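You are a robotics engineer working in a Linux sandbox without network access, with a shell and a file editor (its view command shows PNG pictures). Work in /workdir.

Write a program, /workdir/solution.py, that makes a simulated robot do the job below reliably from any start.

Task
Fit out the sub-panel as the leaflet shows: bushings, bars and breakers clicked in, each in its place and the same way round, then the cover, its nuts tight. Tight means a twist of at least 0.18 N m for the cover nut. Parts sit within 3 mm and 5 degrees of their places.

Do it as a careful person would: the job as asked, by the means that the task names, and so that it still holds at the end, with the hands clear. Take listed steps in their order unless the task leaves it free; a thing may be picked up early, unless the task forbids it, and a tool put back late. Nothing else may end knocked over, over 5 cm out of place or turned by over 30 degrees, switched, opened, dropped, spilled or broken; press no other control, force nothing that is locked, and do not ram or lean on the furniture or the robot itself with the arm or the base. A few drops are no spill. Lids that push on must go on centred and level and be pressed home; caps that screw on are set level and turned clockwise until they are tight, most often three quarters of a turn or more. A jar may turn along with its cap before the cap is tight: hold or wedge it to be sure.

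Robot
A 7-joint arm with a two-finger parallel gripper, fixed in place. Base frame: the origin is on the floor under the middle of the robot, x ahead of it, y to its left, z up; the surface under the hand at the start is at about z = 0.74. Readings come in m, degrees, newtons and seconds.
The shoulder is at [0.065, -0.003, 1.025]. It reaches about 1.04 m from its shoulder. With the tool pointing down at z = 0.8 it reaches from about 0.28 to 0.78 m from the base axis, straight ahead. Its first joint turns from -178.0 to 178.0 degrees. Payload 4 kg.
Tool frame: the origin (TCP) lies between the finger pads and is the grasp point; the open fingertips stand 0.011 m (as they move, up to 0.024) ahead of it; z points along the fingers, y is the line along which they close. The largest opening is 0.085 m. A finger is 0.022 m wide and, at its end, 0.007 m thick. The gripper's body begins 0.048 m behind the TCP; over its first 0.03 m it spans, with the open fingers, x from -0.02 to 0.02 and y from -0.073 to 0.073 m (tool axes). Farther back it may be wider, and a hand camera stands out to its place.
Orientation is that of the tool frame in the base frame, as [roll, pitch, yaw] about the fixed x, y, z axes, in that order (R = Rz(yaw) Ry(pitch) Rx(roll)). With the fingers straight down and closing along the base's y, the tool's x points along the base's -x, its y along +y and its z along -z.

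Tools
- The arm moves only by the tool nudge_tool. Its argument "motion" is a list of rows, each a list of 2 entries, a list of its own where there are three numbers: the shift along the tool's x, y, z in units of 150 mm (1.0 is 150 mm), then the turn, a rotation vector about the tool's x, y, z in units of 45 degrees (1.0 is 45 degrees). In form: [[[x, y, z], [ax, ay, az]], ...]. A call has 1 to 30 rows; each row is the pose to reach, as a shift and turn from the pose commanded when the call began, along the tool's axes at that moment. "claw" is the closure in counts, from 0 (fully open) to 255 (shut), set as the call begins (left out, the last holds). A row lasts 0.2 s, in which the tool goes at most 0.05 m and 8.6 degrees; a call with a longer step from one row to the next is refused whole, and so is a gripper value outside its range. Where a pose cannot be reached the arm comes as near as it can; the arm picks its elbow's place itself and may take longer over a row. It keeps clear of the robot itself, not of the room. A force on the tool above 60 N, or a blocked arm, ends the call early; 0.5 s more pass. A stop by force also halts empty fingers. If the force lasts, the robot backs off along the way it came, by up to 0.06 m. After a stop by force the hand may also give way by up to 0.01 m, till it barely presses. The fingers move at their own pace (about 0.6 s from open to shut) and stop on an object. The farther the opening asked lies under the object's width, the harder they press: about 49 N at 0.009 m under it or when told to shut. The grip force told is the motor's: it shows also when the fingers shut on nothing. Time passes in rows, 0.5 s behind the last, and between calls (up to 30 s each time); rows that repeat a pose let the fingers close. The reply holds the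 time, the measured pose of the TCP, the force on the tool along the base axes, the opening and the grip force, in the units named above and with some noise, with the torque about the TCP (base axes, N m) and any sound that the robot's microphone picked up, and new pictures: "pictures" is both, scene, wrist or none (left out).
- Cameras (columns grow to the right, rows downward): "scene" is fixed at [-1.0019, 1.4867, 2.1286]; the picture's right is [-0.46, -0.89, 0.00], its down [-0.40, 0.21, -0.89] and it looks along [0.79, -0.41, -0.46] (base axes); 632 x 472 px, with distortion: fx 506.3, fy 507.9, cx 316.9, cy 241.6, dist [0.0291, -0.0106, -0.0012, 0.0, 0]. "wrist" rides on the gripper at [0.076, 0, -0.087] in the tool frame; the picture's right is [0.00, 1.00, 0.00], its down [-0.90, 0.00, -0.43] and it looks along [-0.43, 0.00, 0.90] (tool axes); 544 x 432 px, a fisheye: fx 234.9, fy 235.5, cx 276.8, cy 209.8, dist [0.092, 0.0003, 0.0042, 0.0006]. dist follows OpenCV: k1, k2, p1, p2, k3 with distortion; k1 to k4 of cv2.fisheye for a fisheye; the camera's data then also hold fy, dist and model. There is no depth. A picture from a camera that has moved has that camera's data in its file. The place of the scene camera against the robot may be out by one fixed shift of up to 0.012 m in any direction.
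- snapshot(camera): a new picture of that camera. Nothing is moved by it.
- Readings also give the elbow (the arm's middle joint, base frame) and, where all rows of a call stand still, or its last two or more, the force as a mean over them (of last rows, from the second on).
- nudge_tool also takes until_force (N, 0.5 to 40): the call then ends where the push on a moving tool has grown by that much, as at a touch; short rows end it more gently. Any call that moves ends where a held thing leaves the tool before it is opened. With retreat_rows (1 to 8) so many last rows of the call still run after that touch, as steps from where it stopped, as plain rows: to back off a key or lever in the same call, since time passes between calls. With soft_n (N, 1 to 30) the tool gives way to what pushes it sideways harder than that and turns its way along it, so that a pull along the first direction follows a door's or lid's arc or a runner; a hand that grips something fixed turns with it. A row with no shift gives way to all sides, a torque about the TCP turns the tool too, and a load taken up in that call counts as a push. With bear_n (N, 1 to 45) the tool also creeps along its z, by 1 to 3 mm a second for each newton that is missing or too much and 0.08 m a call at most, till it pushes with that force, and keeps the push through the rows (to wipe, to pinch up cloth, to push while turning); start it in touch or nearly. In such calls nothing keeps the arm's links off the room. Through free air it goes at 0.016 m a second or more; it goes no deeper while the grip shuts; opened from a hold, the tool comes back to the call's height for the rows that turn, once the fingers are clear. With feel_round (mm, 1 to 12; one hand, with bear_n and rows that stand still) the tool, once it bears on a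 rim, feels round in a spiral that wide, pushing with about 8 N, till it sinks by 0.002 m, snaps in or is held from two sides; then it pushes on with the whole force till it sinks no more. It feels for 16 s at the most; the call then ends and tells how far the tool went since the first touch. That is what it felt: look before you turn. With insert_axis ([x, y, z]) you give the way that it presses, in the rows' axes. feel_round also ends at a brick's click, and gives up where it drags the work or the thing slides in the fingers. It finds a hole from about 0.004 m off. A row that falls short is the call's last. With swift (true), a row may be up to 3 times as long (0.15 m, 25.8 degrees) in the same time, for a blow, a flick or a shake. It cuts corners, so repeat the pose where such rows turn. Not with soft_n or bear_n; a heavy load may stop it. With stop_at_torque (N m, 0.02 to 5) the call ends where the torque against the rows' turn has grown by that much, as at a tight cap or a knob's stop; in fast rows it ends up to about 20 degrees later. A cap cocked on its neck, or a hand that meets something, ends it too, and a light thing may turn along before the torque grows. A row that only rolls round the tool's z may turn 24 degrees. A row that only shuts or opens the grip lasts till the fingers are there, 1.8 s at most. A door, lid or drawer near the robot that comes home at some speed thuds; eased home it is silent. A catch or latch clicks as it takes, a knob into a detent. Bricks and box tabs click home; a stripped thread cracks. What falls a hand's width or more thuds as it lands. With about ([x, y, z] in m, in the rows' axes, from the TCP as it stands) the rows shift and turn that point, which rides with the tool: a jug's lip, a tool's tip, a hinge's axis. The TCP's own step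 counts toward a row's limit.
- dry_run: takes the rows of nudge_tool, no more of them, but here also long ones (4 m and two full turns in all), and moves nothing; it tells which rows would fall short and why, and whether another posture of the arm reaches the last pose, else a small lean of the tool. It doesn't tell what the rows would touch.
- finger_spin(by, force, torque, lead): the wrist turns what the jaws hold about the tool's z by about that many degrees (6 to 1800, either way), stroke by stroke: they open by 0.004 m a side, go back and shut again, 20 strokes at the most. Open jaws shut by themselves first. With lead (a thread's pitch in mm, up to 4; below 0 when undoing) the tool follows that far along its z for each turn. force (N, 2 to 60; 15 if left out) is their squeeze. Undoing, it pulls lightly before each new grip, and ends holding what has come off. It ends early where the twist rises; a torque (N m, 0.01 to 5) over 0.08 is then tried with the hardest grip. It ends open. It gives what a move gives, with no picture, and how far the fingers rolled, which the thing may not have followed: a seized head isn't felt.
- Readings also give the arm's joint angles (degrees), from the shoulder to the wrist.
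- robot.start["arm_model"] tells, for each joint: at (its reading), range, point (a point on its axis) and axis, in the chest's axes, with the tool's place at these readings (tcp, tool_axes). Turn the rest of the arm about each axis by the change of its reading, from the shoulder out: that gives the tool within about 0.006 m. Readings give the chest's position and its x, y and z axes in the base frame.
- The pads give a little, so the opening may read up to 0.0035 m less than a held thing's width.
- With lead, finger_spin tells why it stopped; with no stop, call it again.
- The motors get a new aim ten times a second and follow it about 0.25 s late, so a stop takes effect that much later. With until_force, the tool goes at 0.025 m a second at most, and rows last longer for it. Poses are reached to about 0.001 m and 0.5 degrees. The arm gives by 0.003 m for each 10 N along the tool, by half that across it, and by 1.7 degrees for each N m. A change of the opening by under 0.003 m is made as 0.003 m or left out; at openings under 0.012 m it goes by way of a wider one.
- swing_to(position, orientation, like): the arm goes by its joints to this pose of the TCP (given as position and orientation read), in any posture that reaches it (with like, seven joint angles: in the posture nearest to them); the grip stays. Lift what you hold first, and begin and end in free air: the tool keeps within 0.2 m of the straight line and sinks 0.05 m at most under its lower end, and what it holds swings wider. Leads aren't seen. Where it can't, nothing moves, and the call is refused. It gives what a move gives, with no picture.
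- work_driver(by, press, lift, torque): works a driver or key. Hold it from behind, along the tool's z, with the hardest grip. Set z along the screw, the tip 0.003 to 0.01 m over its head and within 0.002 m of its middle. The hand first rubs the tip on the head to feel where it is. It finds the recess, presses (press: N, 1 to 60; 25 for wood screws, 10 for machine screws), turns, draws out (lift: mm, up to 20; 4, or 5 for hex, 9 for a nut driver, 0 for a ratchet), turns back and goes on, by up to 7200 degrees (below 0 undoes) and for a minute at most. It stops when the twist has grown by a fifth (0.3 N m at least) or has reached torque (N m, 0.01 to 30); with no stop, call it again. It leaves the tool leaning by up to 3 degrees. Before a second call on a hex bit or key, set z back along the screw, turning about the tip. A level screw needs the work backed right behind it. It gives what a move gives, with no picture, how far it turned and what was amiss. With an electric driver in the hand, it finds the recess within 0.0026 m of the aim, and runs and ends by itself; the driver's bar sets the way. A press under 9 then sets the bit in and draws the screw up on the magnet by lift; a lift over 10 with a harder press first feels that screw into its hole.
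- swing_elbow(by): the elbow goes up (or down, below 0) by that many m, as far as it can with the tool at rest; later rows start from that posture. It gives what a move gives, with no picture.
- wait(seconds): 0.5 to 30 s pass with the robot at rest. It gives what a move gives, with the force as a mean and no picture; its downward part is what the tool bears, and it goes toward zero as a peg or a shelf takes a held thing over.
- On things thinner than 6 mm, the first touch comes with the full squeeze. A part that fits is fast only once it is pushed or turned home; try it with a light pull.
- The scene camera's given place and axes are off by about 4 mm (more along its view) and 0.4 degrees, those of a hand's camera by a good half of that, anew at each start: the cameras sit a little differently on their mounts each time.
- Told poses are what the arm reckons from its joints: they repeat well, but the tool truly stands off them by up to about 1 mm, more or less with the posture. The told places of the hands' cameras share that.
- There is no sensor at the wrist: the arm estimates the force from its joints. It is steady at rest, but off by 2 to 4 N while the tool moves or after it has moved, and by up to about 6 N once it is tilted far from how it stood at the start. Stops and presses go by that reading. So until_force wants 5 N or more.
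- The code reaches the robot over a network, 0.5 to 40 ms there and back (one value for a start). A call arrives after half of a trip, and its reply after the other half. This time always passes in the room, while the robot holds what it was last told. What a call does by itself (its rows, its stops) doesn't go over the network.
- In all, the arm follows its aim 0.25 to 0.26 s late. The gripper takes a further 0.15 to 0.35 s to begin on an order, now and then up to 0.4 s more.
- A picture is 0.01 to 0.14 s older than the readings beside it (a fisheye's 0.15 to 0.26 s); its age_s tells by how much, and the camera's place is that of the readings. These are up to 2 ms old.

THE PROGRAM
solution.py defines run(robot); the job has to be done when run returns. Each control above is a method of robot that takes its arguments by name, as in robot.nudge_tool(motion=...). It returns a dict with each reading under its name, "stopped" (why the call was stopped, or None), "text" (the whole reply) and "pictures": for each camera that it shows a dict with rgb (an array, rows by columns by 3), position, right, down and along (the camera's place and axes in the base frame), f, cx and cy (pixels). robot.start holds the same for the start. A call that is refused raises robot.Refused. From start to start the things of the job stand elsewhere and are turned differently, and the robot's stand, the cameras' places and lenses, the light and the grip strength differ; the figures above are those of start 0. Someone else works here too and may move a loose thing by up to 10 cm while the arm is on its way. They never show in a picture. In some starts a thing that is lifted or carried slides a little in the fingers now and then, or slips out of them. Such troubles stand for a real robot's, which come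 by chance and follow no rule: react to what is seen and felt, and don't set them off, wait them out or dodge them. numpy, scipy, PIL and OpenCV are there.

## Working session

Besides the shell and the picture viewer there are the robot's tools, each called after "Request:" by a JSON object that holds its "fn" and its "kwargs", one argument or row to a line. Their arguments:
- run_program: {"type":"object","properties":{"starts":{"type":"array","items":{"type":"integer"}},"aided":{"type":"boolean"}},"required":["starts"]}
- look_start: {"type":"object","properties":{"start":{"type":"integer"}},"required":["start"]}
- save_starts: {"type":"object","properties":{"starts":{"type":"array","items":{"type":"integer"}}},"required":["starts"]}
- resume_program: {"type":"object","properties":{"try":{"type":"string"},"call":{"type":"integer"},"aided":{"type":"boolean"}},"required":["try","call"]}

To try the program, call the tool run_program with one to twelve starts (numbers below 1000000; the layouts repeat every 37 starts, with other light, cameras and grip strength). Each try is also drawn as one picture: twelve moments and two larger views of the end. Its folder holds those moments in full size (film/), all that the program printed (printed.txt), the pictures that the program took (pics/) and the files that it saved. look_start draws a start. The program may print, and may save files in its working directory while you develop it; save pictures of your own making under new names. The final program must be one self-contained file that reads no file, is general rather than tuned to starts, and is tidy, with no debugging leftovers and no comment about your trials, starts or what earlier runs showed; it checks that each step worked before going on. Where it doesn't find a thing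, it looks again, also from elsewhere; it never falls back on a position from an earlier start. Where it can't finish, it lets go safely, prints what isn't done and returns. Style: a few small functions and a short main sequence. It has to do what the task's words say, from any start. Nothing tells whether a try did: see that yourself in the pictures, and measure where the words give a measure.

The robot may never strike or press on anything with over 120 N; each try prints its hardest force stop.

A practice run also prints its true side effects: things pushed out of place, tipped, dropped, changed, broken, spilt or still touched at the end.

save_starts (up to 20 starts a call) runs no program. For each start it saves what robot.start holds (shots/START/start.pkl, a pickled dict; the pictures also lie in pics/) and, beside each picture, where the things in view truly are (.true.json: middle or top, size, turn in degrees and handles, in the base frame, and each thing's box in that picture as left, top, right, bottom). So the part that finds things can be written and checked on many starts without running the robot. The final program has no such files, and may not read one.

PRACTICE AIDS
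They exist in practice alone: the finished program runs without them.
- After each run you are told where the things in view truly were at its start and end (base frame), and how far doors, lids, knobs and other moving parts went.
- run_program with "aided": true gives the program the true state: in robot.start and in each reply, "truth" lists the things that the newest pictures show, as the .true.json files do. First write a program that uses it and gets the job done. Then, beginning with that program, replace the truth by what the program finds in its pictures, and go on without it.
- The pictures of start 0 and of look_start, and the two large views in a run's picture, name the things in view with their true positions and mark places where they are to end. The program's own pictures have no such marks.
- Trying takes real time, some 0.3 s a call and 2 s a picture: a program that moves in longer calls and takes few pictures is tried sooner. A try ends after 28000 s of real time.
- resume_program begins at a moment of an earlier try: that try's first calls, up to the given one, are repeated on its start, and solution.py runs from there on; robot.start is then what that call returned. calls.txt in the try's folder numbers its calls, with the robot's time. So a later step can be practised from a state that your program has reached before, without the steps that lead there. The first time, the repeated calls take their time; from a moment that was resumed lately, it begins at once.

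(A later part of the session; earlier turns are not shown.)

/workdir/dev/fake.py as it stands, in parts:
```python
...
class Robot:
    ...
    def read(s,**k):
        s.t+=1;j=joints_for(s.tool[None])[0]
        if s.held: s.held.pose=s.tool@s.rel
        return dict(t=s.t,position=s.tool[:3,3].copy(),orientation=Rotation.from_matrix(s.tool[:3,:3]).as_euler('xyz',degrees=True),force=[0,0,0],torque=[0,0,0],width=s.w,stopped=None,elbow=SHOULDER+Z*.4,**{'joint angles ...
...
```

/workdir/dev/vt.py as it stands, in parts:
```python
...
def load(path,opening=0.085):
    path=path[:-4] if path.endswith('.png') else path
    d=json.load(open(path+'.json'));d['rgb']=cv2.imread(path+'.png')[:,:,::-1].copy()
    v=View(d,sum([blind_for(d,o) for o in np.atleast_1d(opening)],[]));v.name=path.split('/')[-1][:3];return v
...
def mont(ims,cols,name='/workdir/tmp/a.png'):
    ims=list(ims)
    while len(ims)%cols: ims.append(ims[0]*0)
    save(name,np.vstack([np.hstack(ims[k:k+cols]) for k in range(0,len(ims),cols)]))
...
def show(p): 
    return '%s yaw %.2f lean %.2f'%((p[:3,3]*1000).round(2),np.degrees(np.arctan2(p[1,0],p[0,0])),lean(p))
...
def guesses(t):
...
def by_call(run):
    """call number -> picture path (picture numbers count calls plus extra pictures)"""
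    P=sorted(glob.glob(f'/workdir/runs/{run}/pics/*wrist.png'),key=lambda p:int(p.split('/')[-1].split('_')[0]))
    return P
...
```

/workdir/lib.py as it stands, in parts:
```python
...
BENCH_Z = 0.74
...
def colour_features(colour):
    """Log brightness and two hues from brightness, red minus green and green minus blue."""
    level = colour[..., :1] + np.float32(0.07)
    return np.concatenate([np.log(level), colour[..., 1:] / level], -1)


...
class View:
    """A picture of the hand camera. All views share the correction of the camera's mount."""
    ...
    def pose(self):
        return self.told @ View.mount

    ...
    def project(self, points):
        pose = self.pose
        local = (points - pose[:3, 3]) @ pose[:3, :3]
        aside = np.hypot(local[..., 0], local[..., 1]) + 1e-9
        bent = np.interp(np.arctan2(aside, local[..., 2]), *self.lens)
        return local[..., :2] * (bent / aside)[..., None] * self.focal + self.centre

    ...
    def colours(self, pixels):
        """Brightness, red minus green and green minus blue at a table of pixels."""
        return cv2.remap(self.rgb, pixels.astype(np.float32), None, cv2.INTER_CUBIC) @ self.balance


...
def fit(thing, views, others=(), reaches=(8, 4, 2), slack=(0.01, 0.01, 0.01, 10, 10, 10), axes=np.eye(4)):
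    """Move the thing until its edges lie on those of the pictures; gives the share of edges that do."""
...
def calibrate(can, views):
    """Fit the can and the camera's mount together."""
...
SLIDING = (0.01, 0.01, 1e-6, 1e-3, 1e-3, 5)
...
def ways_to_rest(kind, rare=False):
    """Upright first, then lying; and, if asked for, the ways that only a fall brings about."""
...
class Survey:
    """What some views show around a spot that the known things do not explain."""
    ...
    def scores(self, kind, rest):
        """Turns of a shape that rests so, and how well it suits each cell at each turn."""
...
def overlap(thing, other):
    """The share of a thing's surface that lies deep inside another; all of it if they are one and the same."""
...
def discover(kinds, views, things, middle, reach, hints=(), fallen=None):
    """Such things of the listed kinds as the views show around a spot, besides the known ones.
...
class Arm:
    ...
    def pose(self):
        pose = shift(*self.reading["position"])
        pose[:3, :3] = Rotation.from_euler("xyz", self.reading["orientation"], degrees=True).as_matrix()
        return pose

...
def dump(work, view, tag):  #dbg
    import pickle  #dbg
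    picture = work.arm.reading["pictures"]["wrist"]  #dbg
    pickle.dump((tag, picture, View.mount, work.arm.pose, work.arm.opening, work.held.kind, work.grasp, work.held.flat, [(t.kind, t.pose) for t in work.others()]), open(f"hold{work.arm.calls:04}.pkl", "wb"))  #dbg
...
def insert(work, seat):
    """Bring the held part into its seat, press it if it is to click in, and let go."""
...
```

```bash
cd /workdir; sed -n '/STEP 16/,$p' runs/023_start40/log.txt | tail -n +24 | cut -c1-200 | head -110
```

```text
  nut 0.28 [0.14, -0.24, 0.68] 0.23
  turn 112 [-5.4, 4.2, -2.1] -0.15 25.6 [-1.6  2.2  0.2] [-0.2 -0.  -0.1]
  turn 112 [-4.3, 5.6, -0.5] -0.29 25.9 [-1.7  2.3 -0. ] [-0.1  0.2  0.1]
  turn 112 [-3.6, 3.0, -0.5] 0.07 25.9 [-2.   2.5  0.6] [-0.2  0.1  0. ]
  nut 0.28 [-0.11, 1.1, 3.86] 0.31
    ! 1051  stopped in row 15: the torque grew by the amount asked; the commanded  [-2.7, 1.6, -0.8]
  turn 112 [-2.7, 1.6, -0.8] 0.07 25.3 [-1.2  1.2  0.1] [-0.3  0.2 -0.1]
  nut 0.29 [-1.1, 1.23, 5.72] 0.34
    ! 1057  stopped in row 8: the torque grew by the amount asked; the commanded p [0.0, 0.1, 0.1]
  turn 40 [0.0, 0.1, 0.1] -0.24 25.6 [ 0.6 -0.2  0.8] [-0.2  0.   0.9]
  nut 0.24 [-0.09, 0.97, 3.17] 0.17
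  turn 112 [-3.3, 4.8, 0.8] -0.12 25.3 [-0.4  1.1  0.1] [ 0.  -0.1  0. ]
  turn 112 [-3.6, 2.9, -0.7] -0.02 25.6 [-0.6  0.8 -1.4] [-0.   0.5  0. ]
  turn 112 [-2.0, 5.1, -0.5] -0.16 25.9 [-0.6  1.   0.4] [-0.   0.1 -0.2]
  turn 112 [-2.3, 4.7, 0.0] -0.01 25.6 [-0.9  1.1 -0.2] [-0.2 -0.1  0. ]
  turn 112 [-1.9, 3.7, -1.3] 0.02 25.3 [-1.   1.1  0.7] [-0.2  0.1 -0.2]
  turn 112 [-4.9, 2.4, -0.3] -0.04 25.6 [-0.7  0.9  0.6] [ 0.   0.2 -0.1]
  nut 0.26 [-0.9, 1.38, 3.86] 0.32
  turn 112 [-0.6, 3.7, -0.8] -0.08 25.9 [0.1 0.7 0.3] [-0.2  0.  -0.3]
  turn 112 [1.7, 2.6, 0.2] -0.14 25.6 [0.6 0.4 0.1] [-0.3 -0.2 -0.3]
  turn 112 [0.2, 4.4, 0.8] -0.04 25.3 [0.2 0.7 1. ] [-0.3 -0.1 -0.2]
  turn 112 [-1.0, 3.2, 1.7] -0.08 25.6 [0.5 0.3 1.1] [-0.2 -0.1 -0.2]
  turn 112 [3.2, 4.7, -1.5] 0.01 25.9 [0.8 0.2 0.1] [-0.2  0.1  0. ]
  turn 112 [0.9, 4.1, -0.5] 0.22 25.6 [ 0.   0.3 -0. ] [-0.2  0.   0. ]
  nut 0.29 [-1.09, 1.2, 3.93] 0.32
  turn 112 [2.8, 5.0, -0.1] -0.06 25.3 [0.5 0.4 0.2] [-0.1  0.1 -0.2]
  turn 112 [2.5, 5.3, -0.3] -0.07 25.9 [0.1 0.5 0.3] [-0.4  0.1 -0.2]
    ! 1123  stopped in row 15: the torque grew by the amount asked; the commanded  [-1.2, 1.9, 1.1]
  turn 104 [-1.2, 1.9, 1.1] -0.02 25.9 [ 0.5  0.3 -0.2] [-0.4 -0.3  1.3]
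  nut 0.26 [-0.94, 0.72, 3.8] 0.29
    ! 1129  stopped in row 4: the torque grew by the amount asked; the commanded p [-1.2, 0.3, 1.1]
  turn 8 [-1.2, 0.3, 1.1] -0.1 25.3 [0.4 0.5 0.2] [ 0.2 -0.  -3.3]
  nut 0.21 [0.33, 1.36, 1.91] 0.17
  turn 112 [-3.5, 1.6, 0.0] 0.22 25.6 [-0.5  0.   0.7] [-0.5 -0.   0.3]
    ! 1139  stopped in row 3: the torque grew by the amount asked; the commanded p [-3.3, 0.6, -0.5]
  turn 8 [-3.3, 0.6, -0.5] -0.2 25.9 [-0.3  0.5  0.4] [-0.1  0.1  0.8]
  nut 0.2 [0.36, 1.88, 2.99] 0.18
TROUBLE call 1143: the nut is not on its stud 
  found nut [661.83, 476.8, 817.75] lean 4.34 False share 0.7 gain 0.45
  inspected [-1.  -1.3 -5.7] [-3.   3.4 -0.2]
  fallen nut [661.4, 476.56, 818.48] True [0.6, 0.22, 0.48, 1.0]
  found nut [661.4, 476.56, 818.51] lean 2.9 False share 0.62 gain 0.48
  inspected [-0.3 -0.1  0.7] [  6.4   5.1 132.2]
 move nut call 1161 t 2362.0 cost 6.57 False w 26.0 tilt 12.1 15.0 9.5 [424.23, 288.0, 771.53]
  hover 0.64 [ 0.2 -0.3  0. ] [-0.  0.  0.]
  grip 25.9 26.0 [-0.1  0.6 -0. ] [-0.1  0.2  0.2]
    ! 1168  stopped in row 25: the force on the tool changed by as much as was ask [-3.4, 3.3, -1.0]
  pull [-3.4, 3.3, -1.0] stopped in row 25: the force on the tool changed by as much as was asked; the commanded pose now lies on the row's line, as far along as the tool got
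  stroke 112 tilt 20.0 r 0.77 call 1171
  can 0.45 [-0.4 -0.5 -0.2] [ 0.   0.  -0.2]
  nut 0.22 [0.51, 0.58, 2.83] 0.24
  turn 112 [-2.7, 5.0, -1.3] 0.13 25.6 [-0.1  1.7  1.2] [-0.3 -0.2  0.2]
    ! 1181  stopped in row 3: the torque grew by the amount asked; the commanded p [0.3, 1.6, -0.6]
  turn 0 [0.3, 1.6, -0.6] -0.19 25.6 [-0.1  1.6  0.3] [ 0.2  0.1 -1.1]
  nut 0.22 [1.2, 0.38, 0.56] 0.16
  turn 112 [-4.8, 4.4, -0.2] 0.29 25.6 [-0.   0.7  0.1] [-0.  -0.3  0.3]
  turn 112 [-4.4, 4.1, -0.7] 0.15 25.6 [-0.3  0.9  0.8] [ 0.1 -0.1  0.1]
  turn 112 [-4.4, 4.9, -0.3] 0.23 25.6 [-0.3  1.   0.5] [-0.1  0.1  0.3]
    ! 1199  stopped in row 3: the torque grew by the amount asked; the commanded p [-2.4, 1.8, -0.3]
  turn 0 [-2.4, 1.8, -0.3] -0.42 25.3 [-1.5  0.6  0.2] [ 0.1  0.3 -1.9]
  nut 0.24 [0.53, -0.34, 0.22] 0.15
    ! 1205  stopped in row 3: the torque grew by the amount asked; the commanded p [-1.5, 1.4, -1.1]
  turn 0 [-1.5, 1.4, -1.1] 0.0 25.3 [-0.5  0.5  0.1] [ 0.   0.2 -1. ]
  nut 0.25 [0.65, -0.41, 0.48] 0.16
    ! 1211  stopped in row 15: the torque grew by the amount asked; the commanded  [-2.3, 2.3, 0.1]
  turn 96 [-2.3, 2.3, 0.1] -0.22 25.6 [ 0.7  1.9 -0.1] [ 0.3 -0.4 -0.4]
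  nut 0.24 [-1.28, 0.84, 1.27] 0.29
    ! 1217  stopped in row 15: the torque grew by the amount asked; the commanded  [-1.5, 3.0, -0.1]
  turn 96 [-1.5, 3.0, -0.1] -0.11 25.6 [-0.4  1.   0.2] [-0.1 -0.1  0.5]
  nut 0.29 [-1.36, 0.95, -3.23] 0.31
    ! 1223  stopped in row 3: the torque grew by the amount asked; the commanded p [-0.8, 0.6, -0.4]
  turn 0 [-0.8, 0.6, -0.4] -0.26 25.3 [ 1.4  0.7 -0.2] [ 0.   0.1 -2.2]
  nut 0.19 [-0.1, 0.7, -3.09] 0.17
TROUBLE call 1227: the nut is not on its stud 
  fallen nut [661.36, 475.74, 818.28] True [0.64, 0.23, 0.5, 1.0]
  found nut [661.36, 475.74, 818.27] lean 3.31 False share 0.64 gain 0.5
  inspected [-0.4 -0.2  1.1] [-3.   1.8 26.6]
 move nut call 1241 t 2506.7 cost 6.67 False w 26.0 tilt 11.94 15.0 9.5 [428.39, 288.79, 772.21]
  hover 0.64 [ 0.3 -0.3  0. ] [-0.  0. -0.]
  grip 25.6 26.0 [-0.   0.5  0.1] [0.1 0.1 0.2]
  pull [0.6, 5.3, -9.4] None
    ! 1249  stopped in row 3: the arm was blocked; the commanded pose is now the m [-3.7, 2.9, -1.5]
    short 0.04 2.6 [37.8, 70.5, 4.2, 22.3, -6.1, 78.6, 16.6] [[37.0, 68.0, 0.0, 22.0, -2.0, 79.0, 16.0]]
TROUBLE call 1249: stopped in row 3: the arm was blocked; the commanded pose is now the measured one 
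    ! 1251  stopped in row 3: the arm was blocked; the commanded pose is now the m [-1.3, 1.0, -1.3]
    short 0.04 2.0 [37.6, 70.2, 4.1, 22.7, -5.8, 80.4, 16.3] [[37.0, 68.0, 0.0, 22.0, -2.0, 82.0, 15.0]]
TROUBLE call 1251: stopped in row 3: the arm was blocked; the commanded pose is now the measured one 
    ! 1253  stopped in row 3: the arm was blocked; the commanded pose is now the m [-2.6, -0.3, -0.5]
    short 0.04 2.1 [37.3, 70.1, 4.1, 22.7, -5.6, 82.5, 16.2] [[37.0, 68.0, 0.0, 22.0, -2.0, 84.0, 15.0]]
TROUBLE call 1253: stopped in row 3: the arm was blocked; the commanded pose is now the measured one 
    ! 1255  stopped in row 3: the arm was blocked; the commanded pose is now the m [-2.4, 0.7, 0.7]
    short 0.04 2.1 [37.1, 70.0, 4.0, 22.8, -5.3, 84.6, 15.9] [[37.0, 68.0, 0.0, 22.0, -2.0, 86.0, 15.0]]
TROUBLE call 1255: stopped in row 3: the arm was blocked; the commanded pose is now the measured one 
    ! 1257  stopped in row 3: the arm was blocked; the commanded pose is now the m [-1.2, -0.5, 1.7]
    short 0.04 2.1 [37.0, 69.9, 4.0, 22.9, -4.9, 86.5, 15.5] [[37.0, 68.0, 0.0, 22.0, -1.0, 88.0, 15.0]]
TROUBLE call 1257: stopped in row 3: the arm was blocked; the commanded pose is now the measured one 
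    ! 1259  stopped in row 3: the arm was blocked; the commanded pose is now the m [-3.3, 1.0, -1.2]
    short 0.04 2.1 [36.8, 69.9, 4.0, 22.8, -4.7, 88.6, 15.2] [[36.0, 68.0, 0.0, 22.0, -1.0, 90.0, 14.0]]
TROUBLE call 1259: stopped in row 3: the arm was blocked; the commanded pose is now the measured one 
    ! 1261  stopped in row 3: the arm was blocked; the commanded pose is now the m [-2.0, 1.2, -1.7]
    short 0.04 2.3 [36.7, 69.8, 4.1, 23.1, -4.4, 90.6, 14.7] [[36.0, 68.0, 0.0, 22.0, -1.0, 92.0, 14.0]]
TROUBLE call 1261: stopped in row 3: the arm was blocked; the commanded pose is now the measured one 
    ! 1263  stopped in row 3: the arm was blocked; the commanded pose is now the m [-1.3, 0.9, -1.8]
    short 0.04 2.2 [36.6, 69.9, 4.1, 23.0, -4.1, 92.7, 14.2] [[36.0, 68.0, 0.0, 22.0, -1.0, 94.0, 14.0]]
    ! 1265  stopped in row 3: the arm was blocked; the commanded pose is now the m [-1.0, 1.0, 0.9]
    short 0.04 2.2 [36.5, 70.1, 4.2, 22.8, -3.8, 94.7, 13.6] [[36.0, 68.0, 0.0, 22.0, -0.0, 96.0, 13.0]]
    ! 1267  stopped in row 3: the arm was blocked; the commanded pose is now the m [-2.4, 1.0, -0.9]
    short 0.04 2.3 [36.4, 70.1, 4.3, 23.1, -3.5, 96.6, 13.0] [[36.0, 68.0, 0.0, 22.0, 0.0, 98.0, 13.0]]
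```

```bash
cd /workdir; ls runs/023_start40 | grep -v "pkl$"; cat runs/023_start40/printed.txt | head; tail -3 runs/023_start40/calls.txt; cat > dev/n1.py <<'EOF'
import sys,re,glob
for f in sys.argv[1:]:
    L=open(f,errors='ignore').read().split('\n');cur=None;stop=False;out=[]
    for l in L:
        if l.startswith('  stroke'): cur=[re.sub(r'  stroke (\d+) tilt (\d+).\d+ r (\S+).*',r'\1/t\2/r\3',l)];out.append(cur)
        elif cur is not None and l.startswith('    !'): stop='torque' in l
        elif cur is not None and l.startswith('  turn'):
            m=re.match(r'  turn (\d+) \[.*?\] (\S+) ',l);cur.append((int(m[1]),float(m[2]),stop));stop=False
    print(f)
    for c in out:
        T=c[1:];k=next((i for i,t in enumerate(T) if t[2]),len(T));free=[t[1] for t in T[:k]] or [0]
        print('  ',c[0],'free %d° %.2f±%.2f |'%(sum(t[0] for t in T[:k]),sum(free)/len(free),(sum(x*x for x in free)/len(free)-(sum(free)/len(free))**2+1e-9)**.5),' '.join(('%d%s(%.1f)'%(a,'!'*s,t)).replace('0.','.') for a,t,s in T[k:][:14]))
EOF
python3 dev/n1.py runs/023_start{37,38,39,40,41,42,43,46,47,48}/log.txt
```

```text
calls.txt
film
film.png
log.txt
pics
printed.txt
solution.py
Stopped: stopped in row 3: the arm was blocked; the commanded pose is now the measured one. Not done: nut.
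1265 2557.4 s nudge_tool
1266 2558.7 s nudge_tool
1267 2560.3 s nudge_tool
runs/023_start37/log.txt
   232/t0/r0.57 free 2088° -0.10±0.06 | 72!(-.4) 8!(-.2) 8!(-.3)
   120/t20/r0.76 free 720° -0.01±0.05 | 48!(-.1) 32!(-.3) 120(-.1) 120(.0) 120(.1) 120(-.1) 120(.0) 120(.1) 120(-.1) 120(.0) 120(.1) 120(.0) 120(-.0) 56!(-.4)
   232/t0/r0.57 free 1160° -0.11±0.06 | 192!(-.1) 232(.1) 232(-.2) 232(-.1) 128!(-.3) 24!(-.3) 0!(-.2)
   112/t15/r0.75 free 2128° -0.02±0.10 | 40!(-.4) 16!(-.2) 16!(-.3)
runs/023_start38/log.txt
   232/t0/r0.47 free 2320° 0.11±0.12 | 8!(-.2) 8!(-.1) 16!(.0)
   232/t0/r0.65 free 2088° 0.06±0.06 | 88!(-.3) 0!(-.3) 0!(-.1)
   232/t0/r0.48 free 0° 0.00±0.00 | 152!(.1) 232(.1) 232(.1) 232(.1) 232(-.0) 232(.0) 232(.1) 232(.1) 232(-.1) 168!(-.1) 0!(-.2) 8!(-.4)
   232/t0/r0.66 free 2320° 0.10±0.13 | 0!(-.2) 0!(-.2) 112!(-.4) 0!(-.1) 0!(.0) 40!(-.2) 0!(-.1) 24!(-.2) 0!(-.1)
runs/023_start39/log.txt
   232/t0/r0.61 free 2088° -0.08±0.06 | 80!(-.1) 232(.3) 232(.3) 0!(-.3) 0!(-.3) 8!(-.2)
   104/t25/r0.79 free 0° 0.00±0.00 | 104!(.1) 104!(.2) 104(.1) 72!(-.0) 104(-.0) 96!(-.1) 104(.1) 104(-.1) 104(.1) 104(-.1) 104(-.2) 104(.1) 104(.1) 104(.1)
   232/t0/r0.58 free 2088° -0.04±0.05 | 88!(-.3) 0!(-.1) 0!(-.3)
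   112/t20/r0.76 free 672° 0.08±0.06 | 8!(-.2) 112(.1) 112(.1) 112(.1) 112(-.0) 112(.1) 112(.1) 112(.1) 112(.0) 112(.2) 112(.2) 112(.0) 112(.1) 88!(.0)
runs/023_start40/log.txt
   232/t0/r0.56 free 928° 0.02±0.04 | 16!(.1) 232(.1) 232(-.1) 136!(.2) 232(.1) 232(-.1) 232(.3) 0!(-.2) 232(.3) 8!(-.1) 8!(-.1) 8!(-.1)
   112/t15/r0.75 free 784° 0.02±0.09 | 32!(.1) 112(-.1) 112(.1) 112(.1) 112(.0) 112(-.1) 112(-.1) 112(-.1) 112(-.1) 112(.0) 112(-.1) 112(.1) 112(.0) 16!(-.3)
   120/t15/r0.75 free 0° 0.00±0.00 | 88!(-.2) 0!(-.2) 0!(-.1)
   232/t0/r0.59 free 2552° 0.11±0.12 | 0!(-.1) 0!(-.1) 32!(-.1)
   112/t20/r0.77 free 336° -0.12±0.15 | 112!(.1) 40!(-.2) 112(-.1) 112(-.0) 112(-.2) 112(-.0) 112(.0) 112(-.0) 112(-.1) 112(-.1) 112(-.0) 112(-.1) 112(.0) 112(.2)
   112/t20/r0.77 free 112° 0.13±0.00 | 0!(-.2) 112(.3) 112(.1) 112(.2) 0!(-.4) 0!(.0) 96!(-.2) 96!(-.1) 0!(-.3)
runs/023_start41/log.txt
   224/t0/r0.59 free 2240° 0.13±0.16 | 0!(-.2) 0!(-.1) 0!(-.3)
   104/t20/r0.77 free 208° -0.00±0.03 | 48!(-.0) 64!(.0) 104(-.0) 24!(.0) 104(.1) 104(.0) 104(.0) 104(-.0) 104(-.0) 104(.1) 104(.0) 104(.0) 104(.0) 104(.0)
   232/t0/r0.56 free 2088° 0.11±0.05 | 88!(-.2) 24!(-.1) 0!(-.2)
   112/t15/r0.75 free 2016° 0.07±0.08 | 112!(.1) 48!(-.2) 8!(-.1) 8!(-.2) 8!(-.1)
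runs/023_start42/log.txt
   224/t0/r0.53 free 2016° -0.12±0.07 | 160!(-.3) 16!(-.5) 16!(-.2)
   232/t0/r0.71 free 2088° -0.07±0.04 | 80!(-.3) 112!(-.2) 24!(-.2) 0!(-.4) 0!(-.2)
   232/t0/r0.52 free 2088° -0.11±0.04 | 96!(-.3) 8!(-.3) 8!(-.3)
   232/t0/r0.7 free 1856° -0.15±0.03 | 104!(-.2) 208!(-.4) 24!(-.5) 0!(-.4) 0!(-.6)
runs/023_start43/log.txt
   216/t0/r0.57 free 648° 0.04±0.03 | 48!(-.1) 8!(-.1) 216(-.0) 216(.0) 216(-.1) 216(-.1) 216(-.0) 216(-.0) 176!(-.2) 8!(-.2) 8!(-.2)
   120/t15/r0.75 free 120° 0.04±0.00 | 16!(-.1) 120(-.0) 120(-.1) 120(-.0) 120(.1) 120(-.1) 120(-.1) 120(.0) 120(-.1) 120(-.1) 120(-.1) 120(-.1) 120(-.0) 120(.1)
   112/t15/r0.75 free 0° 0.00±0.00 | 0!(-.3) 0!(-.0) 112(.2) 0!(-.3) 16!(-.3) 40!(-.3) 8!(-.2) 8!(-.3) 112(.2) 24!(-.6) 8!(-.3) 8!(-.3)
   232/t0/r0.53 free 696° -0.11±0.04 | 160!(-.1) 232(.1) 232(-.1) 232(-.2) 232(-.0) 232(-.0) 152!(-.3) 216!(-.4) 8!(-.4) 0!(-.5) 8!(-.3)
   168/t5/r0.71 free 168° 0.03±0.00 | 80!(-.1) 168(-.1) 168(-.0) 168(-.2) 168(-.0) 168(.1) 168(-.1) 64!(-.2) 168(.0) 24!(.0) 168(-.1) 168(.0) 136!(-.1) 168(-.0)
runs/023_start46/log.txt
   232/t0/r0.5 free 2088° 0.10±0.12 | 88!(-.1) 0!(-.2) 8!(-.3)
   232/t0/r0.52 free 2088° 0.07±0.08 | 72!(-.2) 48!(-.1) 232(.6) 232(.9) 0!(-.4) 0!(-.3) 0!(-.2)
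   160/t5/r0.71 free 1280° 0.06±0.12 | 24!(.0) 160(.1) 160(.1) 0!(.1) 152!(.1) 0!(.1) 160(.1) 160(.1) 80!(-.1) 24!(-.2) 0!(-.2)
   128/t10/r0.73 free 896° 0.03±0.09 | 16!(-.0) 8!(-.2) 128(-.1) 16!(.1) 16!(.0) 128(.0) 128(.0) 128(.1) 128(-.0) 128(-.1) 128(-.2) 128(.1) 16!(-.1) 128(-.1)
runs/023_start47/log.txt
   208/t0/r0.55 free 2288° 0.22±0.12 | 0!(.1) 0!(.1) 0!(.1)
   128/t5/r0.72 free 2048° 0.16±0.09 | 128!(-.1) 0!(.1) 8!(-.1)
   232/t0/r0.49 free 1856° 0.21±0.08 | 24!(.2) 232(.2) 232(.8) 0!(-.1) 0!(.1) 0!(-.1)
   232/t0/r0.68 free 0° 0.00±0.00 | 16!(.2) 232(.1) 232(.2) 232(.1) 232(.4) 232(.2) 232(.1) 232(.3) 64!(.3) 232(.2) 232(.3) 232(.5) 232(.6) 8!(.0)
runs/023_start48/log.txt
   232/t0/r0.67 free 696° 0.05±0.09 | 144!(.1) 88!(.0) 232(.1) 232(-.0) 232(-.1) 232(.1) 232(-.1) 232(.1) 0!(-.1) 40!(-.2) 0!(-.0) 0!(-.2) 0!(-.1)
   232/t0/r0.49 free 0° 0.00±0.00 | 8!(-.1) 32!(.1) 232(.0) 232(-.2) 232(-.1) 232(-.1) 232(-.0) 232(.1) 232(-.1) 232(-.1) 232(-.1) 40!(-.1) 232(.2) 0!(-.2)
   232/t0/r0.67 free 0° 0.00±0.00 | 24!(.0) 232(.1) 232(-.1) 232(-.1) 208!(.0) 232(.0) 232(.0) 232(.1) 232(-.0) 232(-.1) 80!(-.2) 24!(-.3) 0!(-.4)
   232/t0/r0.49 free 232° 0.13±0.00 | 136!(.0) 176!(-.1) 232(-.1) 40!(-.0) 232(.2) 232(-.0) 232(.0) 168!(.2) 232(-.1) 232(.0) 32!(-.2) 8!(-.3) 232(.3) 16!(-.0)
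```

```bash
cd /workdir; grep -a "  pull" runs/02[0-3]*/log.txt | sed 's/runs.//; s/.log.txt//' | cut -c1-70 | awk '{printf "%s %s %s %s | ", $1,$5,$6,$9} END {print ""}' | sed 's/_start/s/g'; sed -n '/STEP 4/,/STEP 5/p' runs/023_start46/log.txt | cut -c1-150
```

```text
020s2: -2.2] None  | 022s10: -1.1] None  | 022s10: -1.8] None  | 022s10: -1.2] None  | 022s11: -3.7] None  | 022s11: -0.5] stopped 10: | 022s11: -4.0] None  | 022s11: -2.6] None  | 022s11: -4.3] None  | 022s11: -2.2] None  | 022s11: -4.0] None  | 022s11: -5.0] None  | 022s12: -5.3] None  | 022s12: -1.0] None  | 022s12: 0.3] None  | 022s13: -0.7] None  | 022s13: -1.3] None  | 022s13: -2.8] None  | 022s15: -3.1] None  | 022s15: -2.6] None  | 022s15: -4.1] None  | 022s15: -1.8] None  | 022s16: 0.6] None  | 022s16: 0.5] None  | 022s16: 1.3] None  | 022s16: 1.2] None  | 022s16: -1.1] None  | 022s17: -1.0] None  | 022s18: -4.5] None  | 022s18: -2.6] None  | 022s19: -1.1] None  | 022s24: -0.7] None  | 022s24: -0.8] None  | 022s24: -1.6] None  | 022s9: -5.2] None  | 022s9: -1.6] None  | 022s9: -1.0] None  | 022s9: 0.4] None  | 023s38: 0.9] None  | 023s40: 1.1] stopped 18: | 023s40: -1.0] stopped 25: | 023s40: -9.4] None  | 023s43: 1.1] stopped 20: | 023s46: -1.8] None  | 
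STEP 4 call 264 t 625.9
  found neutral bar [661.78, 161.79, 756.98] lean 12.17 False share 0.65 gain 0.6
  inspected [-3.4 -2.4  0.6] [-7.9  9.3  0.1]
  fallen neutral bar [662.26, 162.23, 757.92] False [0.32, 0.21, 0.15, 1.0]
  search neutral bar [597.53, 207.65, 747.75]
  refresh parts board 0.47 0.47 [-0.2  0.3 -0. ] [0. 0. 0.]
  refresh can 0.51 0.51 [-0.2  0.4 -0. ] [-0.  -0.  -0.1]
  refresh cover board 0.42 0.45 [-0.8  0.4 -0. ] [-0. -0. -0.]
  fallen neutral bar [662.94, 162.85, 757.1] True [0.51, 0.31, 0.26, 1.0]
  found neutral bar [663.14, 163.13, 756.86] lean 0.0 True share 0.49 gain 0.26
  found neutral bar [662.91, 163.18, 756.56] lean 0.0 True share 0.46 gain 0.33
  inspected [-0.2  0.  -0.3] [  0.   -0.  179.9]
 move neutral bar call 292 t 706.8 cost 1.84 True w 12.0 tilt 0.0 0.0 9.5 [369.38, 484.62, 807.8]
  hover 0.33 [ 1.5 -0.6  0. ] [-0.  -0.  -0.1]
  grip 12.0 12.0 [0.3 0.1 0. ] [ 0.1 -0.1  0. ]
  hold 0.46 0.52 [ 1.9  0.4 -1.6] [0.1 5.1 0. ]
  can 0.55 [-0.6  0.7  0.2] [-0.   0.1 -0. ]
  hold 0.35 0.46 [ 1.1  0.2 -1. ] [0.1 4.7 0.3]
  can 0.53 [ 0.4 -0.3 -0.1] [-0.  -0.1 -0. ]
  aligned [-0.3  0.   9.2] [-0.2 -0.1  0.1]
  entered [0.2 0.8 6. ] [ 0.5 -0.   0. ] [-2.96, -1.58, 5.99]
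  pushed [0.  0.8 2.8] [ 0.4 -0.2  0. ] [-4.64, -3.43, 10.47]
  press 22 5.75 [-6.0, -5.87, 20.58] 
  press 32 5.55 [-7.52, -8.46, 30.48] 
  press 42 -0.65 [-7.94, -9.69, 38.18] 
  pressed False [-0.6 -0.2 -3.3] [-0.   0.3  0. ] [-3.51, 0.64, 1.34]
  can 0.58 [ 0.3 -0.2  0.1] [ 0.   0.1 -0. ]
  press 15 10.15 [-3.43, -1.59, 12.85] 
  press 30 9.75 [-7.28, -7.09, 28.48] 
  press 45 9.35 [-10.01, -12.0, 43.49] 
  press 45 9.35 [-10.54, -12.77, 45.62] 
  press 50 9.25 [-11.66, -14.45, 49.65] 
  press 55 9.25 [-12.44, -15.75, 52.87] 
TROUBLE call 332: the neutral bar did not click in 
  found neutral bar [372.36, 484.91, 781.74] lean 1.89 False share 0.57 gain 0.3
  inspected [ 2.9 -0.3  0.5] [-1.6 -1.  -3.7]
  fallen neutral bar [371.48, 486.37, 784.15] True [0.66, 0.12, 0.13, 1.0]
  found neutral bar [371.47, 486.37, 784.14] lean 4.52 False share 0.55 gain 0.13
  inspected [-0.4  2.2  2.4] [ 3.9 -2.9  3.8]
 move neutral bar call 347 t 811.5 cost 6.18 False w 12.0 tilt 4.52 0.0 9.5 [256.0, 374.0, 775.82]
  hover 0.66 [-0.1  0.3 -0. ] [ 0.  -0.  -0.4]
  grip 12.0 12.0 [0.1 0.6 1.3] [ 0.1  0.1 -0.1]
  pull [-1.5, -0.9, -1.8] None
  hold 0.4 0.42 [-2.4 -0.1  0.4] [-0.   4.6 -0.3]
    ! 358  stopped in row 11: the force on the tool changed by as much as was ask [-0.9, 0.2, 2.3]
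  put [ 0.3 -0.2  3.4] [ 0.1  0.  -0.1] [-0.8, -3.7, 8.9]
  found neutral bar [254.9, 373.0, 750.72] lean 0.0 True share 0.6 gain 0.63
  inspected [-1.4 -0.8 -3.3] [ 1.000e-01 -1.000e-01  1.798e+02]
 move neutral bar call 367 t 860.5 cost 0.71 True w 12.0 tilt 0.0 0.0 9.5 [369.6, 484.95, 803.2]
  hover 0.01 [-0.1 -0.1  0. ] [0. 0. 0.]
TROUBLE call 371: the neutral bar is not where it was 
  found neutral bar [298.51, 331.25, 750.6] lean 0.0 True share 0.57 gain 0.42
  inspected [ 43.6 -41.7  -0.1] [   0.    -0.  -179.5]
 move neutral bar call 379 t 881.7 cost 0.71 True w 12.0 tilt 0.0 0.0 9.5 [369.6, 484.95, 803.2]
  hover 0.62 [-0.9  0.1  0. ] [-0.   0.  -0.4]
  grip 12.0 12.0 [-0.2 -0.1 -0.2] [ 0.2 -0.  -0.2]
  hold 0.52 0.58 [-0.8  0.4  0.3] [ 0.1 -0.8  0.1]
  can 0.55 [-0.1  0.1 -0.1] [ 0. -0.  0.]
  hold 0.45 0.5 [ 0.5  0.5 -1.8] [0.1 0.6 0.1]
  can 0.55 [-0.1 -0.2  0. ] [0. 0. 0.]
  aligned [ 0.4 -0.1  9.1] [-0.1 -0.3 -0. ]
  entered [0.1 0.9 0.4] [-0.2 -0.2 -0. ] [-1.65, -0.86, 4.69]
    ! 399 snap  [-4.9, -6.7, 20.5]
  press 22 2.41 [-4.4, -5.68, 19.95] snap
  pressed True [ 0.   0.6 -0.6] [-0.1 -0.3 -0. ] [-1.61, -0.87, 3.48]
STEP 5 call 402 t 918.6
```

```bash
cd /workdir; sed -n '/STEP 0/,/search/p' runs/023_start44/log.txt | cut -c1-170 | tail -32; grep -a "cover\|mount" runs/023_start45/log.txt | cut -c1-150
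```

```text
  inspected [ 0.8  0.1 -0.4] [ 0.   0.  -0.1]
 move bushing call 54 t 199.0 cost 1.42 True w 23.4 tilt 0.0 0.0 9.5 [518.96, 183.43, 800.63]
  hover 0.39 [ 0.1  0.9 -0. ] [-0.  0. -0.]
  grip 23.7 23.4 [-0.   0.1 -0.5] [-0.2  0.   0.1]
  hold 0.26 0.35 [0.1 0.5 1.1] [-0.1  4.6  0. ]
  can 0.51 [ 0.5 -0.2  0.7] [-0.1 -0.1  0. ]
  hold 0.27 0.34 [ 0.7 -0.2 -0.1] [ 0.1 -0.5 -0. ]
  can 0.48 [-0.  -0.   0.1] [-0.2 -0.1 -0. ]
  aligned [ 0.2 -0.2 12.9] [-0.3 -0.  -0.1]
  entered [ 0.9 -0.4  0.3] [-0.4 -0.1 -0.1] [0.37, -1.54, 5.19]
    ! 72 snap  [-1.8, -4.6, 21.4]
  press 22 1.5 [-1.55, -4.44, 20.0] snap
  pressed True [ 2.4 -1.2 -1.5] [-0.  -0.3 -0.3] [2.99, -1.97, 3.62]
STEP 1 call 75 t 236.4
  fallen bushing [388.58, -201.65, 759.52] True [0.41, 0.22, 1.63, 1.0]
  found bushing [388.57, -201.65, 759.53] lean 88.49 False share 0.41 gain 1.63
  inspected [  4.4 -35.6   1.1] [175.5  15.8 -36.3]
 move bushing call 86 t 259.9 cost 16.5 False w 33.3 tilt 1.51 7.0 9.5 [421.69, -399.33, 775.13]
  hover 0.37 [0.8 0.4 0. ] [-0.  -0.   0.8]
  grip 34.1 33.3 [-0.1  0.2  0.2] [-0.3  0.   0.1]
  hold 0.12 0.46 [ 2.2 -0.7  0.3] [-0.1 -0.  -0.2]
  put [ 0.3 -0.5  0.2] [0.1 0.  0.2] [-0.5, 1.1, 2.5]
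  found bushing [425.17, -398.33, 752.89] lean 97.0 True share 0.49 gain 1.75
  inspected [ 0.9  0.  -0.4] [ 0.   0.1 -0.5]
 move bushing call 104 t 305.6 cost 9.23 False w 23.4 tilt 52.0 45.0 9.5 [407.64, -398.0, 777.28]
  hover 0.46 [-0.9 -0.9  0. ] [ 0. -0. -0.]
  grip 23.9 23.4 [ 0.   0.3 -0.1] [0.2 0.1 0.2]
    ! 114  stopped in row 21: the held thing left the tool; the commanded pose is [0.3, 0.9, -0.1]
TROUBLE call 114: a part slipped out of the fingers 
    ! 115 thud, thud  [0.4, 0.0, 0.0]
  lost bushing [419.8, -405.2, 813.9]
  search bushing [439.4, -403.85, 759.1]
mount [ 0.2  1.2 -2.8] [-0.1 -0.1 -0.2] 0.4 [573.66, 119.02, 740.0]
  found cover [560.05, 520.58, 766.12] lean 5.56 False share 0.39 gain 0.35
TROUBLE call 46: the cover board was not found 
mount [ 0.4  1.2 -2.8] [-0.1 -0.1 -0.2] 0.41 [573.58, 119.05, 740.0]
  found cover [559.82, 520.72, 766.18] lean 5.67 False share 0.42 gain 0.38
TROUBLE call 95: the cover board was not found 
mount [ 0.3  0.9 -2.7] [-0.1 -0.1 -0.2] 0.4 [573.63, 118.99, 740.0]
  found cover [559.71, 520.66, 766.31] lean 5.57 False share 0.37 gain 0.33
TROUBLE call 143: the cover board was not found 
```

View /workdir/runs/023_start44/film.png

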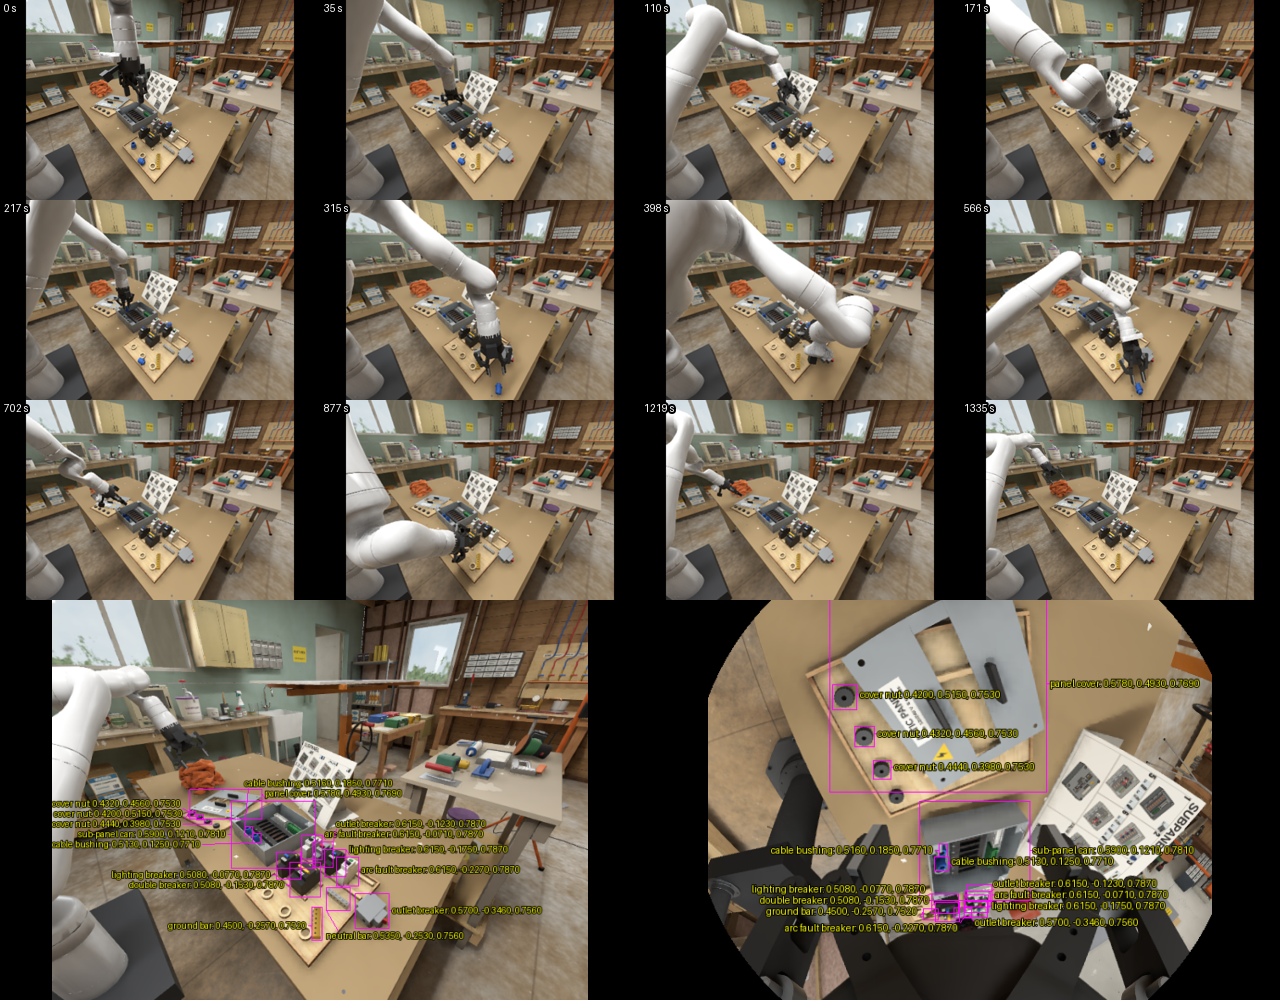

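```bash
cd /workdir; ls runs/023_start45/pics | head -50 | tr '\n' ' '; cat > tmp/e1.py <<'EOF'
import sys; sys.path.insert(0,'/workdir/dev')
from vt import *
P=by_call('023_start45');V=[load(p) for p in P[:21]]
mont([cv2.resize(v.rgb,(326,259)) for v in V[:3]+V[18:21]],3)
EOF
python3 tmp/e1.py
```

```text
000_scene.json 000_scene.png 000_wrist.json 000_wrist.png 004_wrist.json 004_wrist.png 006_wrist.json 006_wrist.png 009_wrist.json 009_wrist.png 011_wrist.json 011_wrist.png 014_wrist.json 014_wrist.png 017_wrist.json 017_wrist.png 021_wrist.json 021_wrist.png 024_wrist.json 024_wrist.png 026_wrist.json 026_wrist.png 029_wrist.json 029_wrist.png 033_wrist.json 033_wrist.png 036_wrist.json 036_wrist.png 038_wrist.json 038_wrist.png 041_wrist.json 041_wrist.png 045_wrist.json 045_wrist.png 047_wrist.json 047_wrist.png 050_wrist.json 050_wrist.png 052_wrist.json 052_wrist.png 055_wrist.json 055_wrist.png 057_wrist.json 057_wrist.png 060_wrist.json 060_wrist.png 066_wrist.json 066_wrist.png 068_wrist.json 068_wrist.png 
```

View /workdir/tmp/a.png

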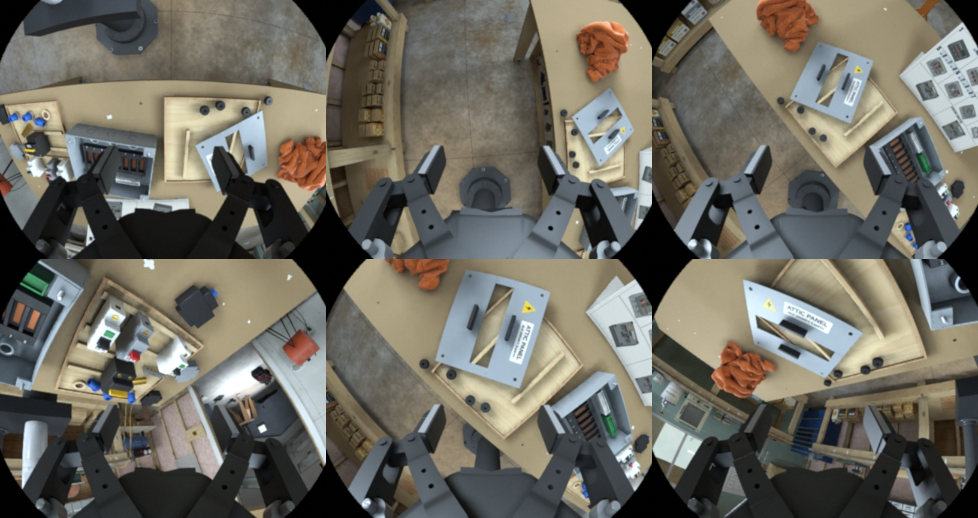

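```bash
cd /workdir; cat > dev/b1.py <<'EOF'
from vt import *
lib.note=lambda *a:0
run=sys.argv[1]
P=by_call(run);V=[load(p) for p in P[1:22]];views,close,close2,close3=V[:5],V[5:11],V[11:18],V[18:21]
middle=np.array([.4,.25,BENCH_Z]);K=[]
def need(k,vs,m,r):
    f=discover([k],vs,K,m,r);K.extend(f);return f[0] if f else None
can=need('can',views,middle,.75);need('leaflet',views,middle,.75);calibrate(can,views+close);cover=need('cover',views,middle,.75)
pickle.dump((View.mount,[(t.kind,t.pose) for t in K]),open('/workdir/tmp/b1.pkl','wb'))
S=Survey(views+close3,K,cover.centre,.4,0.0134);yaws,sc=S.scores('cover board',ways_to_rest('cover board')[0]);print(sc.max(),S.floor[np.unravel_index(sc.max(0).argmax(),sc.shape[1:])])
for g in S.guesses('cover board',ways_to_rest('cover board')[0],4):
    a=show(g.pose);g.pose[2,3]=BENCH_Z;s=fit(g,views+close3,K,(8,5,3,2),SLIDING);print(a,'->',show(g.pose),round(s,2),[round(overlap(g,o),2) for o in K])
v=close3[1];f=colour_features(v.rgb@v.balance)
print([load(p).balance[:,0].round(4) for p in P[1:4]])
for name,p in (('bench',(.6,.8,.74)),('bench',(.34,.3,.74)),('wood',(.42,.33,.746)),('wood',(.6,.31,.746))):
    for v in close3:
        u=v.project(np.array([p]));print(name,colour_features(v.colours(u[None]))[0,0].round(2),end=' ')
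    print()
EOF
OMP_NUM_THREADS=1 python3 dev/b1.py 023_start45
```

```text
0.37941557 [0.81665186 0.66998774 0.743     ]
[816.65 562.79 743.  ] yaw 10.00 lean 0.00 -> [813.59 559.29 740.  ] yaw 16.89 lean 0.00 0.05 [0.0, np.float64(0.0), np.float64(0.0)]
[816.65 669.99 743.  ] yaw -90.00 lean 0.00 -> [803.87 665.47 740.  ] yaw -86.54 lean 0.00 0.03 [0.0, 0.0, np.float64(0.0)]
[803.25 669.99 743.  ] yaw -20.00 lean 0.00 -> [794.33 651.67 740.  ] yaw -20.00 lean 0.00 0.05 [0.0, 0.0, np.float64(0.0)]
[414.65 750.39 743.  ] yaw 20.00 lean 0.00 -> [422.48 745.94 740.  ] yaw 22.41 lean 0.00 0.06 [0.0, 0.0, np.float64(0.0)]
[642.45 375.19 743.  ] yaw -105.00 lean 0.00 -> [638.61 379.49 740.  ] yaw -105.93 lean 0.00 0.07 [np.float64(0.0), np.float64(0.0), np.float64(0.0)]
[629.05 308.19 743.  ] yaw -95.00 lean 0.00 -> [624.87 316.48 740.  ] yaw -89.12 lean 0.00 0.08 [np.float64(0.03), np.float64(0.0), np.float64(0.0)]
[655.85 388.59 743.  ] yaw -10.00 lean 0.00 -> [643.74 399.04 740.  ] yaw -1.72 lean 0.00 0.11 [np.float64(0.0), np.float64(0.0), np.float64(0.0)]
[642.45 294.79 743.  ] yaw -0.00 lean 0.00 -> [641.87 289.67 740.  ] yaw 3.38 lean 0.00 0.09 [np.float64(0.03), np.float64(0.0), np.float64(0.0)]
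[array([0.0034, 0.0032, 0.003 ], dtype=float32), array([0.0031, 0.003 , 0.0028], dtype=float32), array([0.0026, 0.0025, 0.0023], dtype=float32)]
bench [-2.66  0.    0.  ] bench [0.11 0.57 0.29] bench [-0.04  0.73  0.37] 
bench [0.29 0.14 0.25] bench [0.37 0.12 0.25] bench [0.28 0.12 0.25] 
wood [0.58 0.12 0.23] wood [0.65 0.11 0.22] wood [0.59 0.11 0.24] 
wood [0.52 0.12 0.24] wood [0.44 0.1  0.24] wood [0.56 0.1  0.24] 
```

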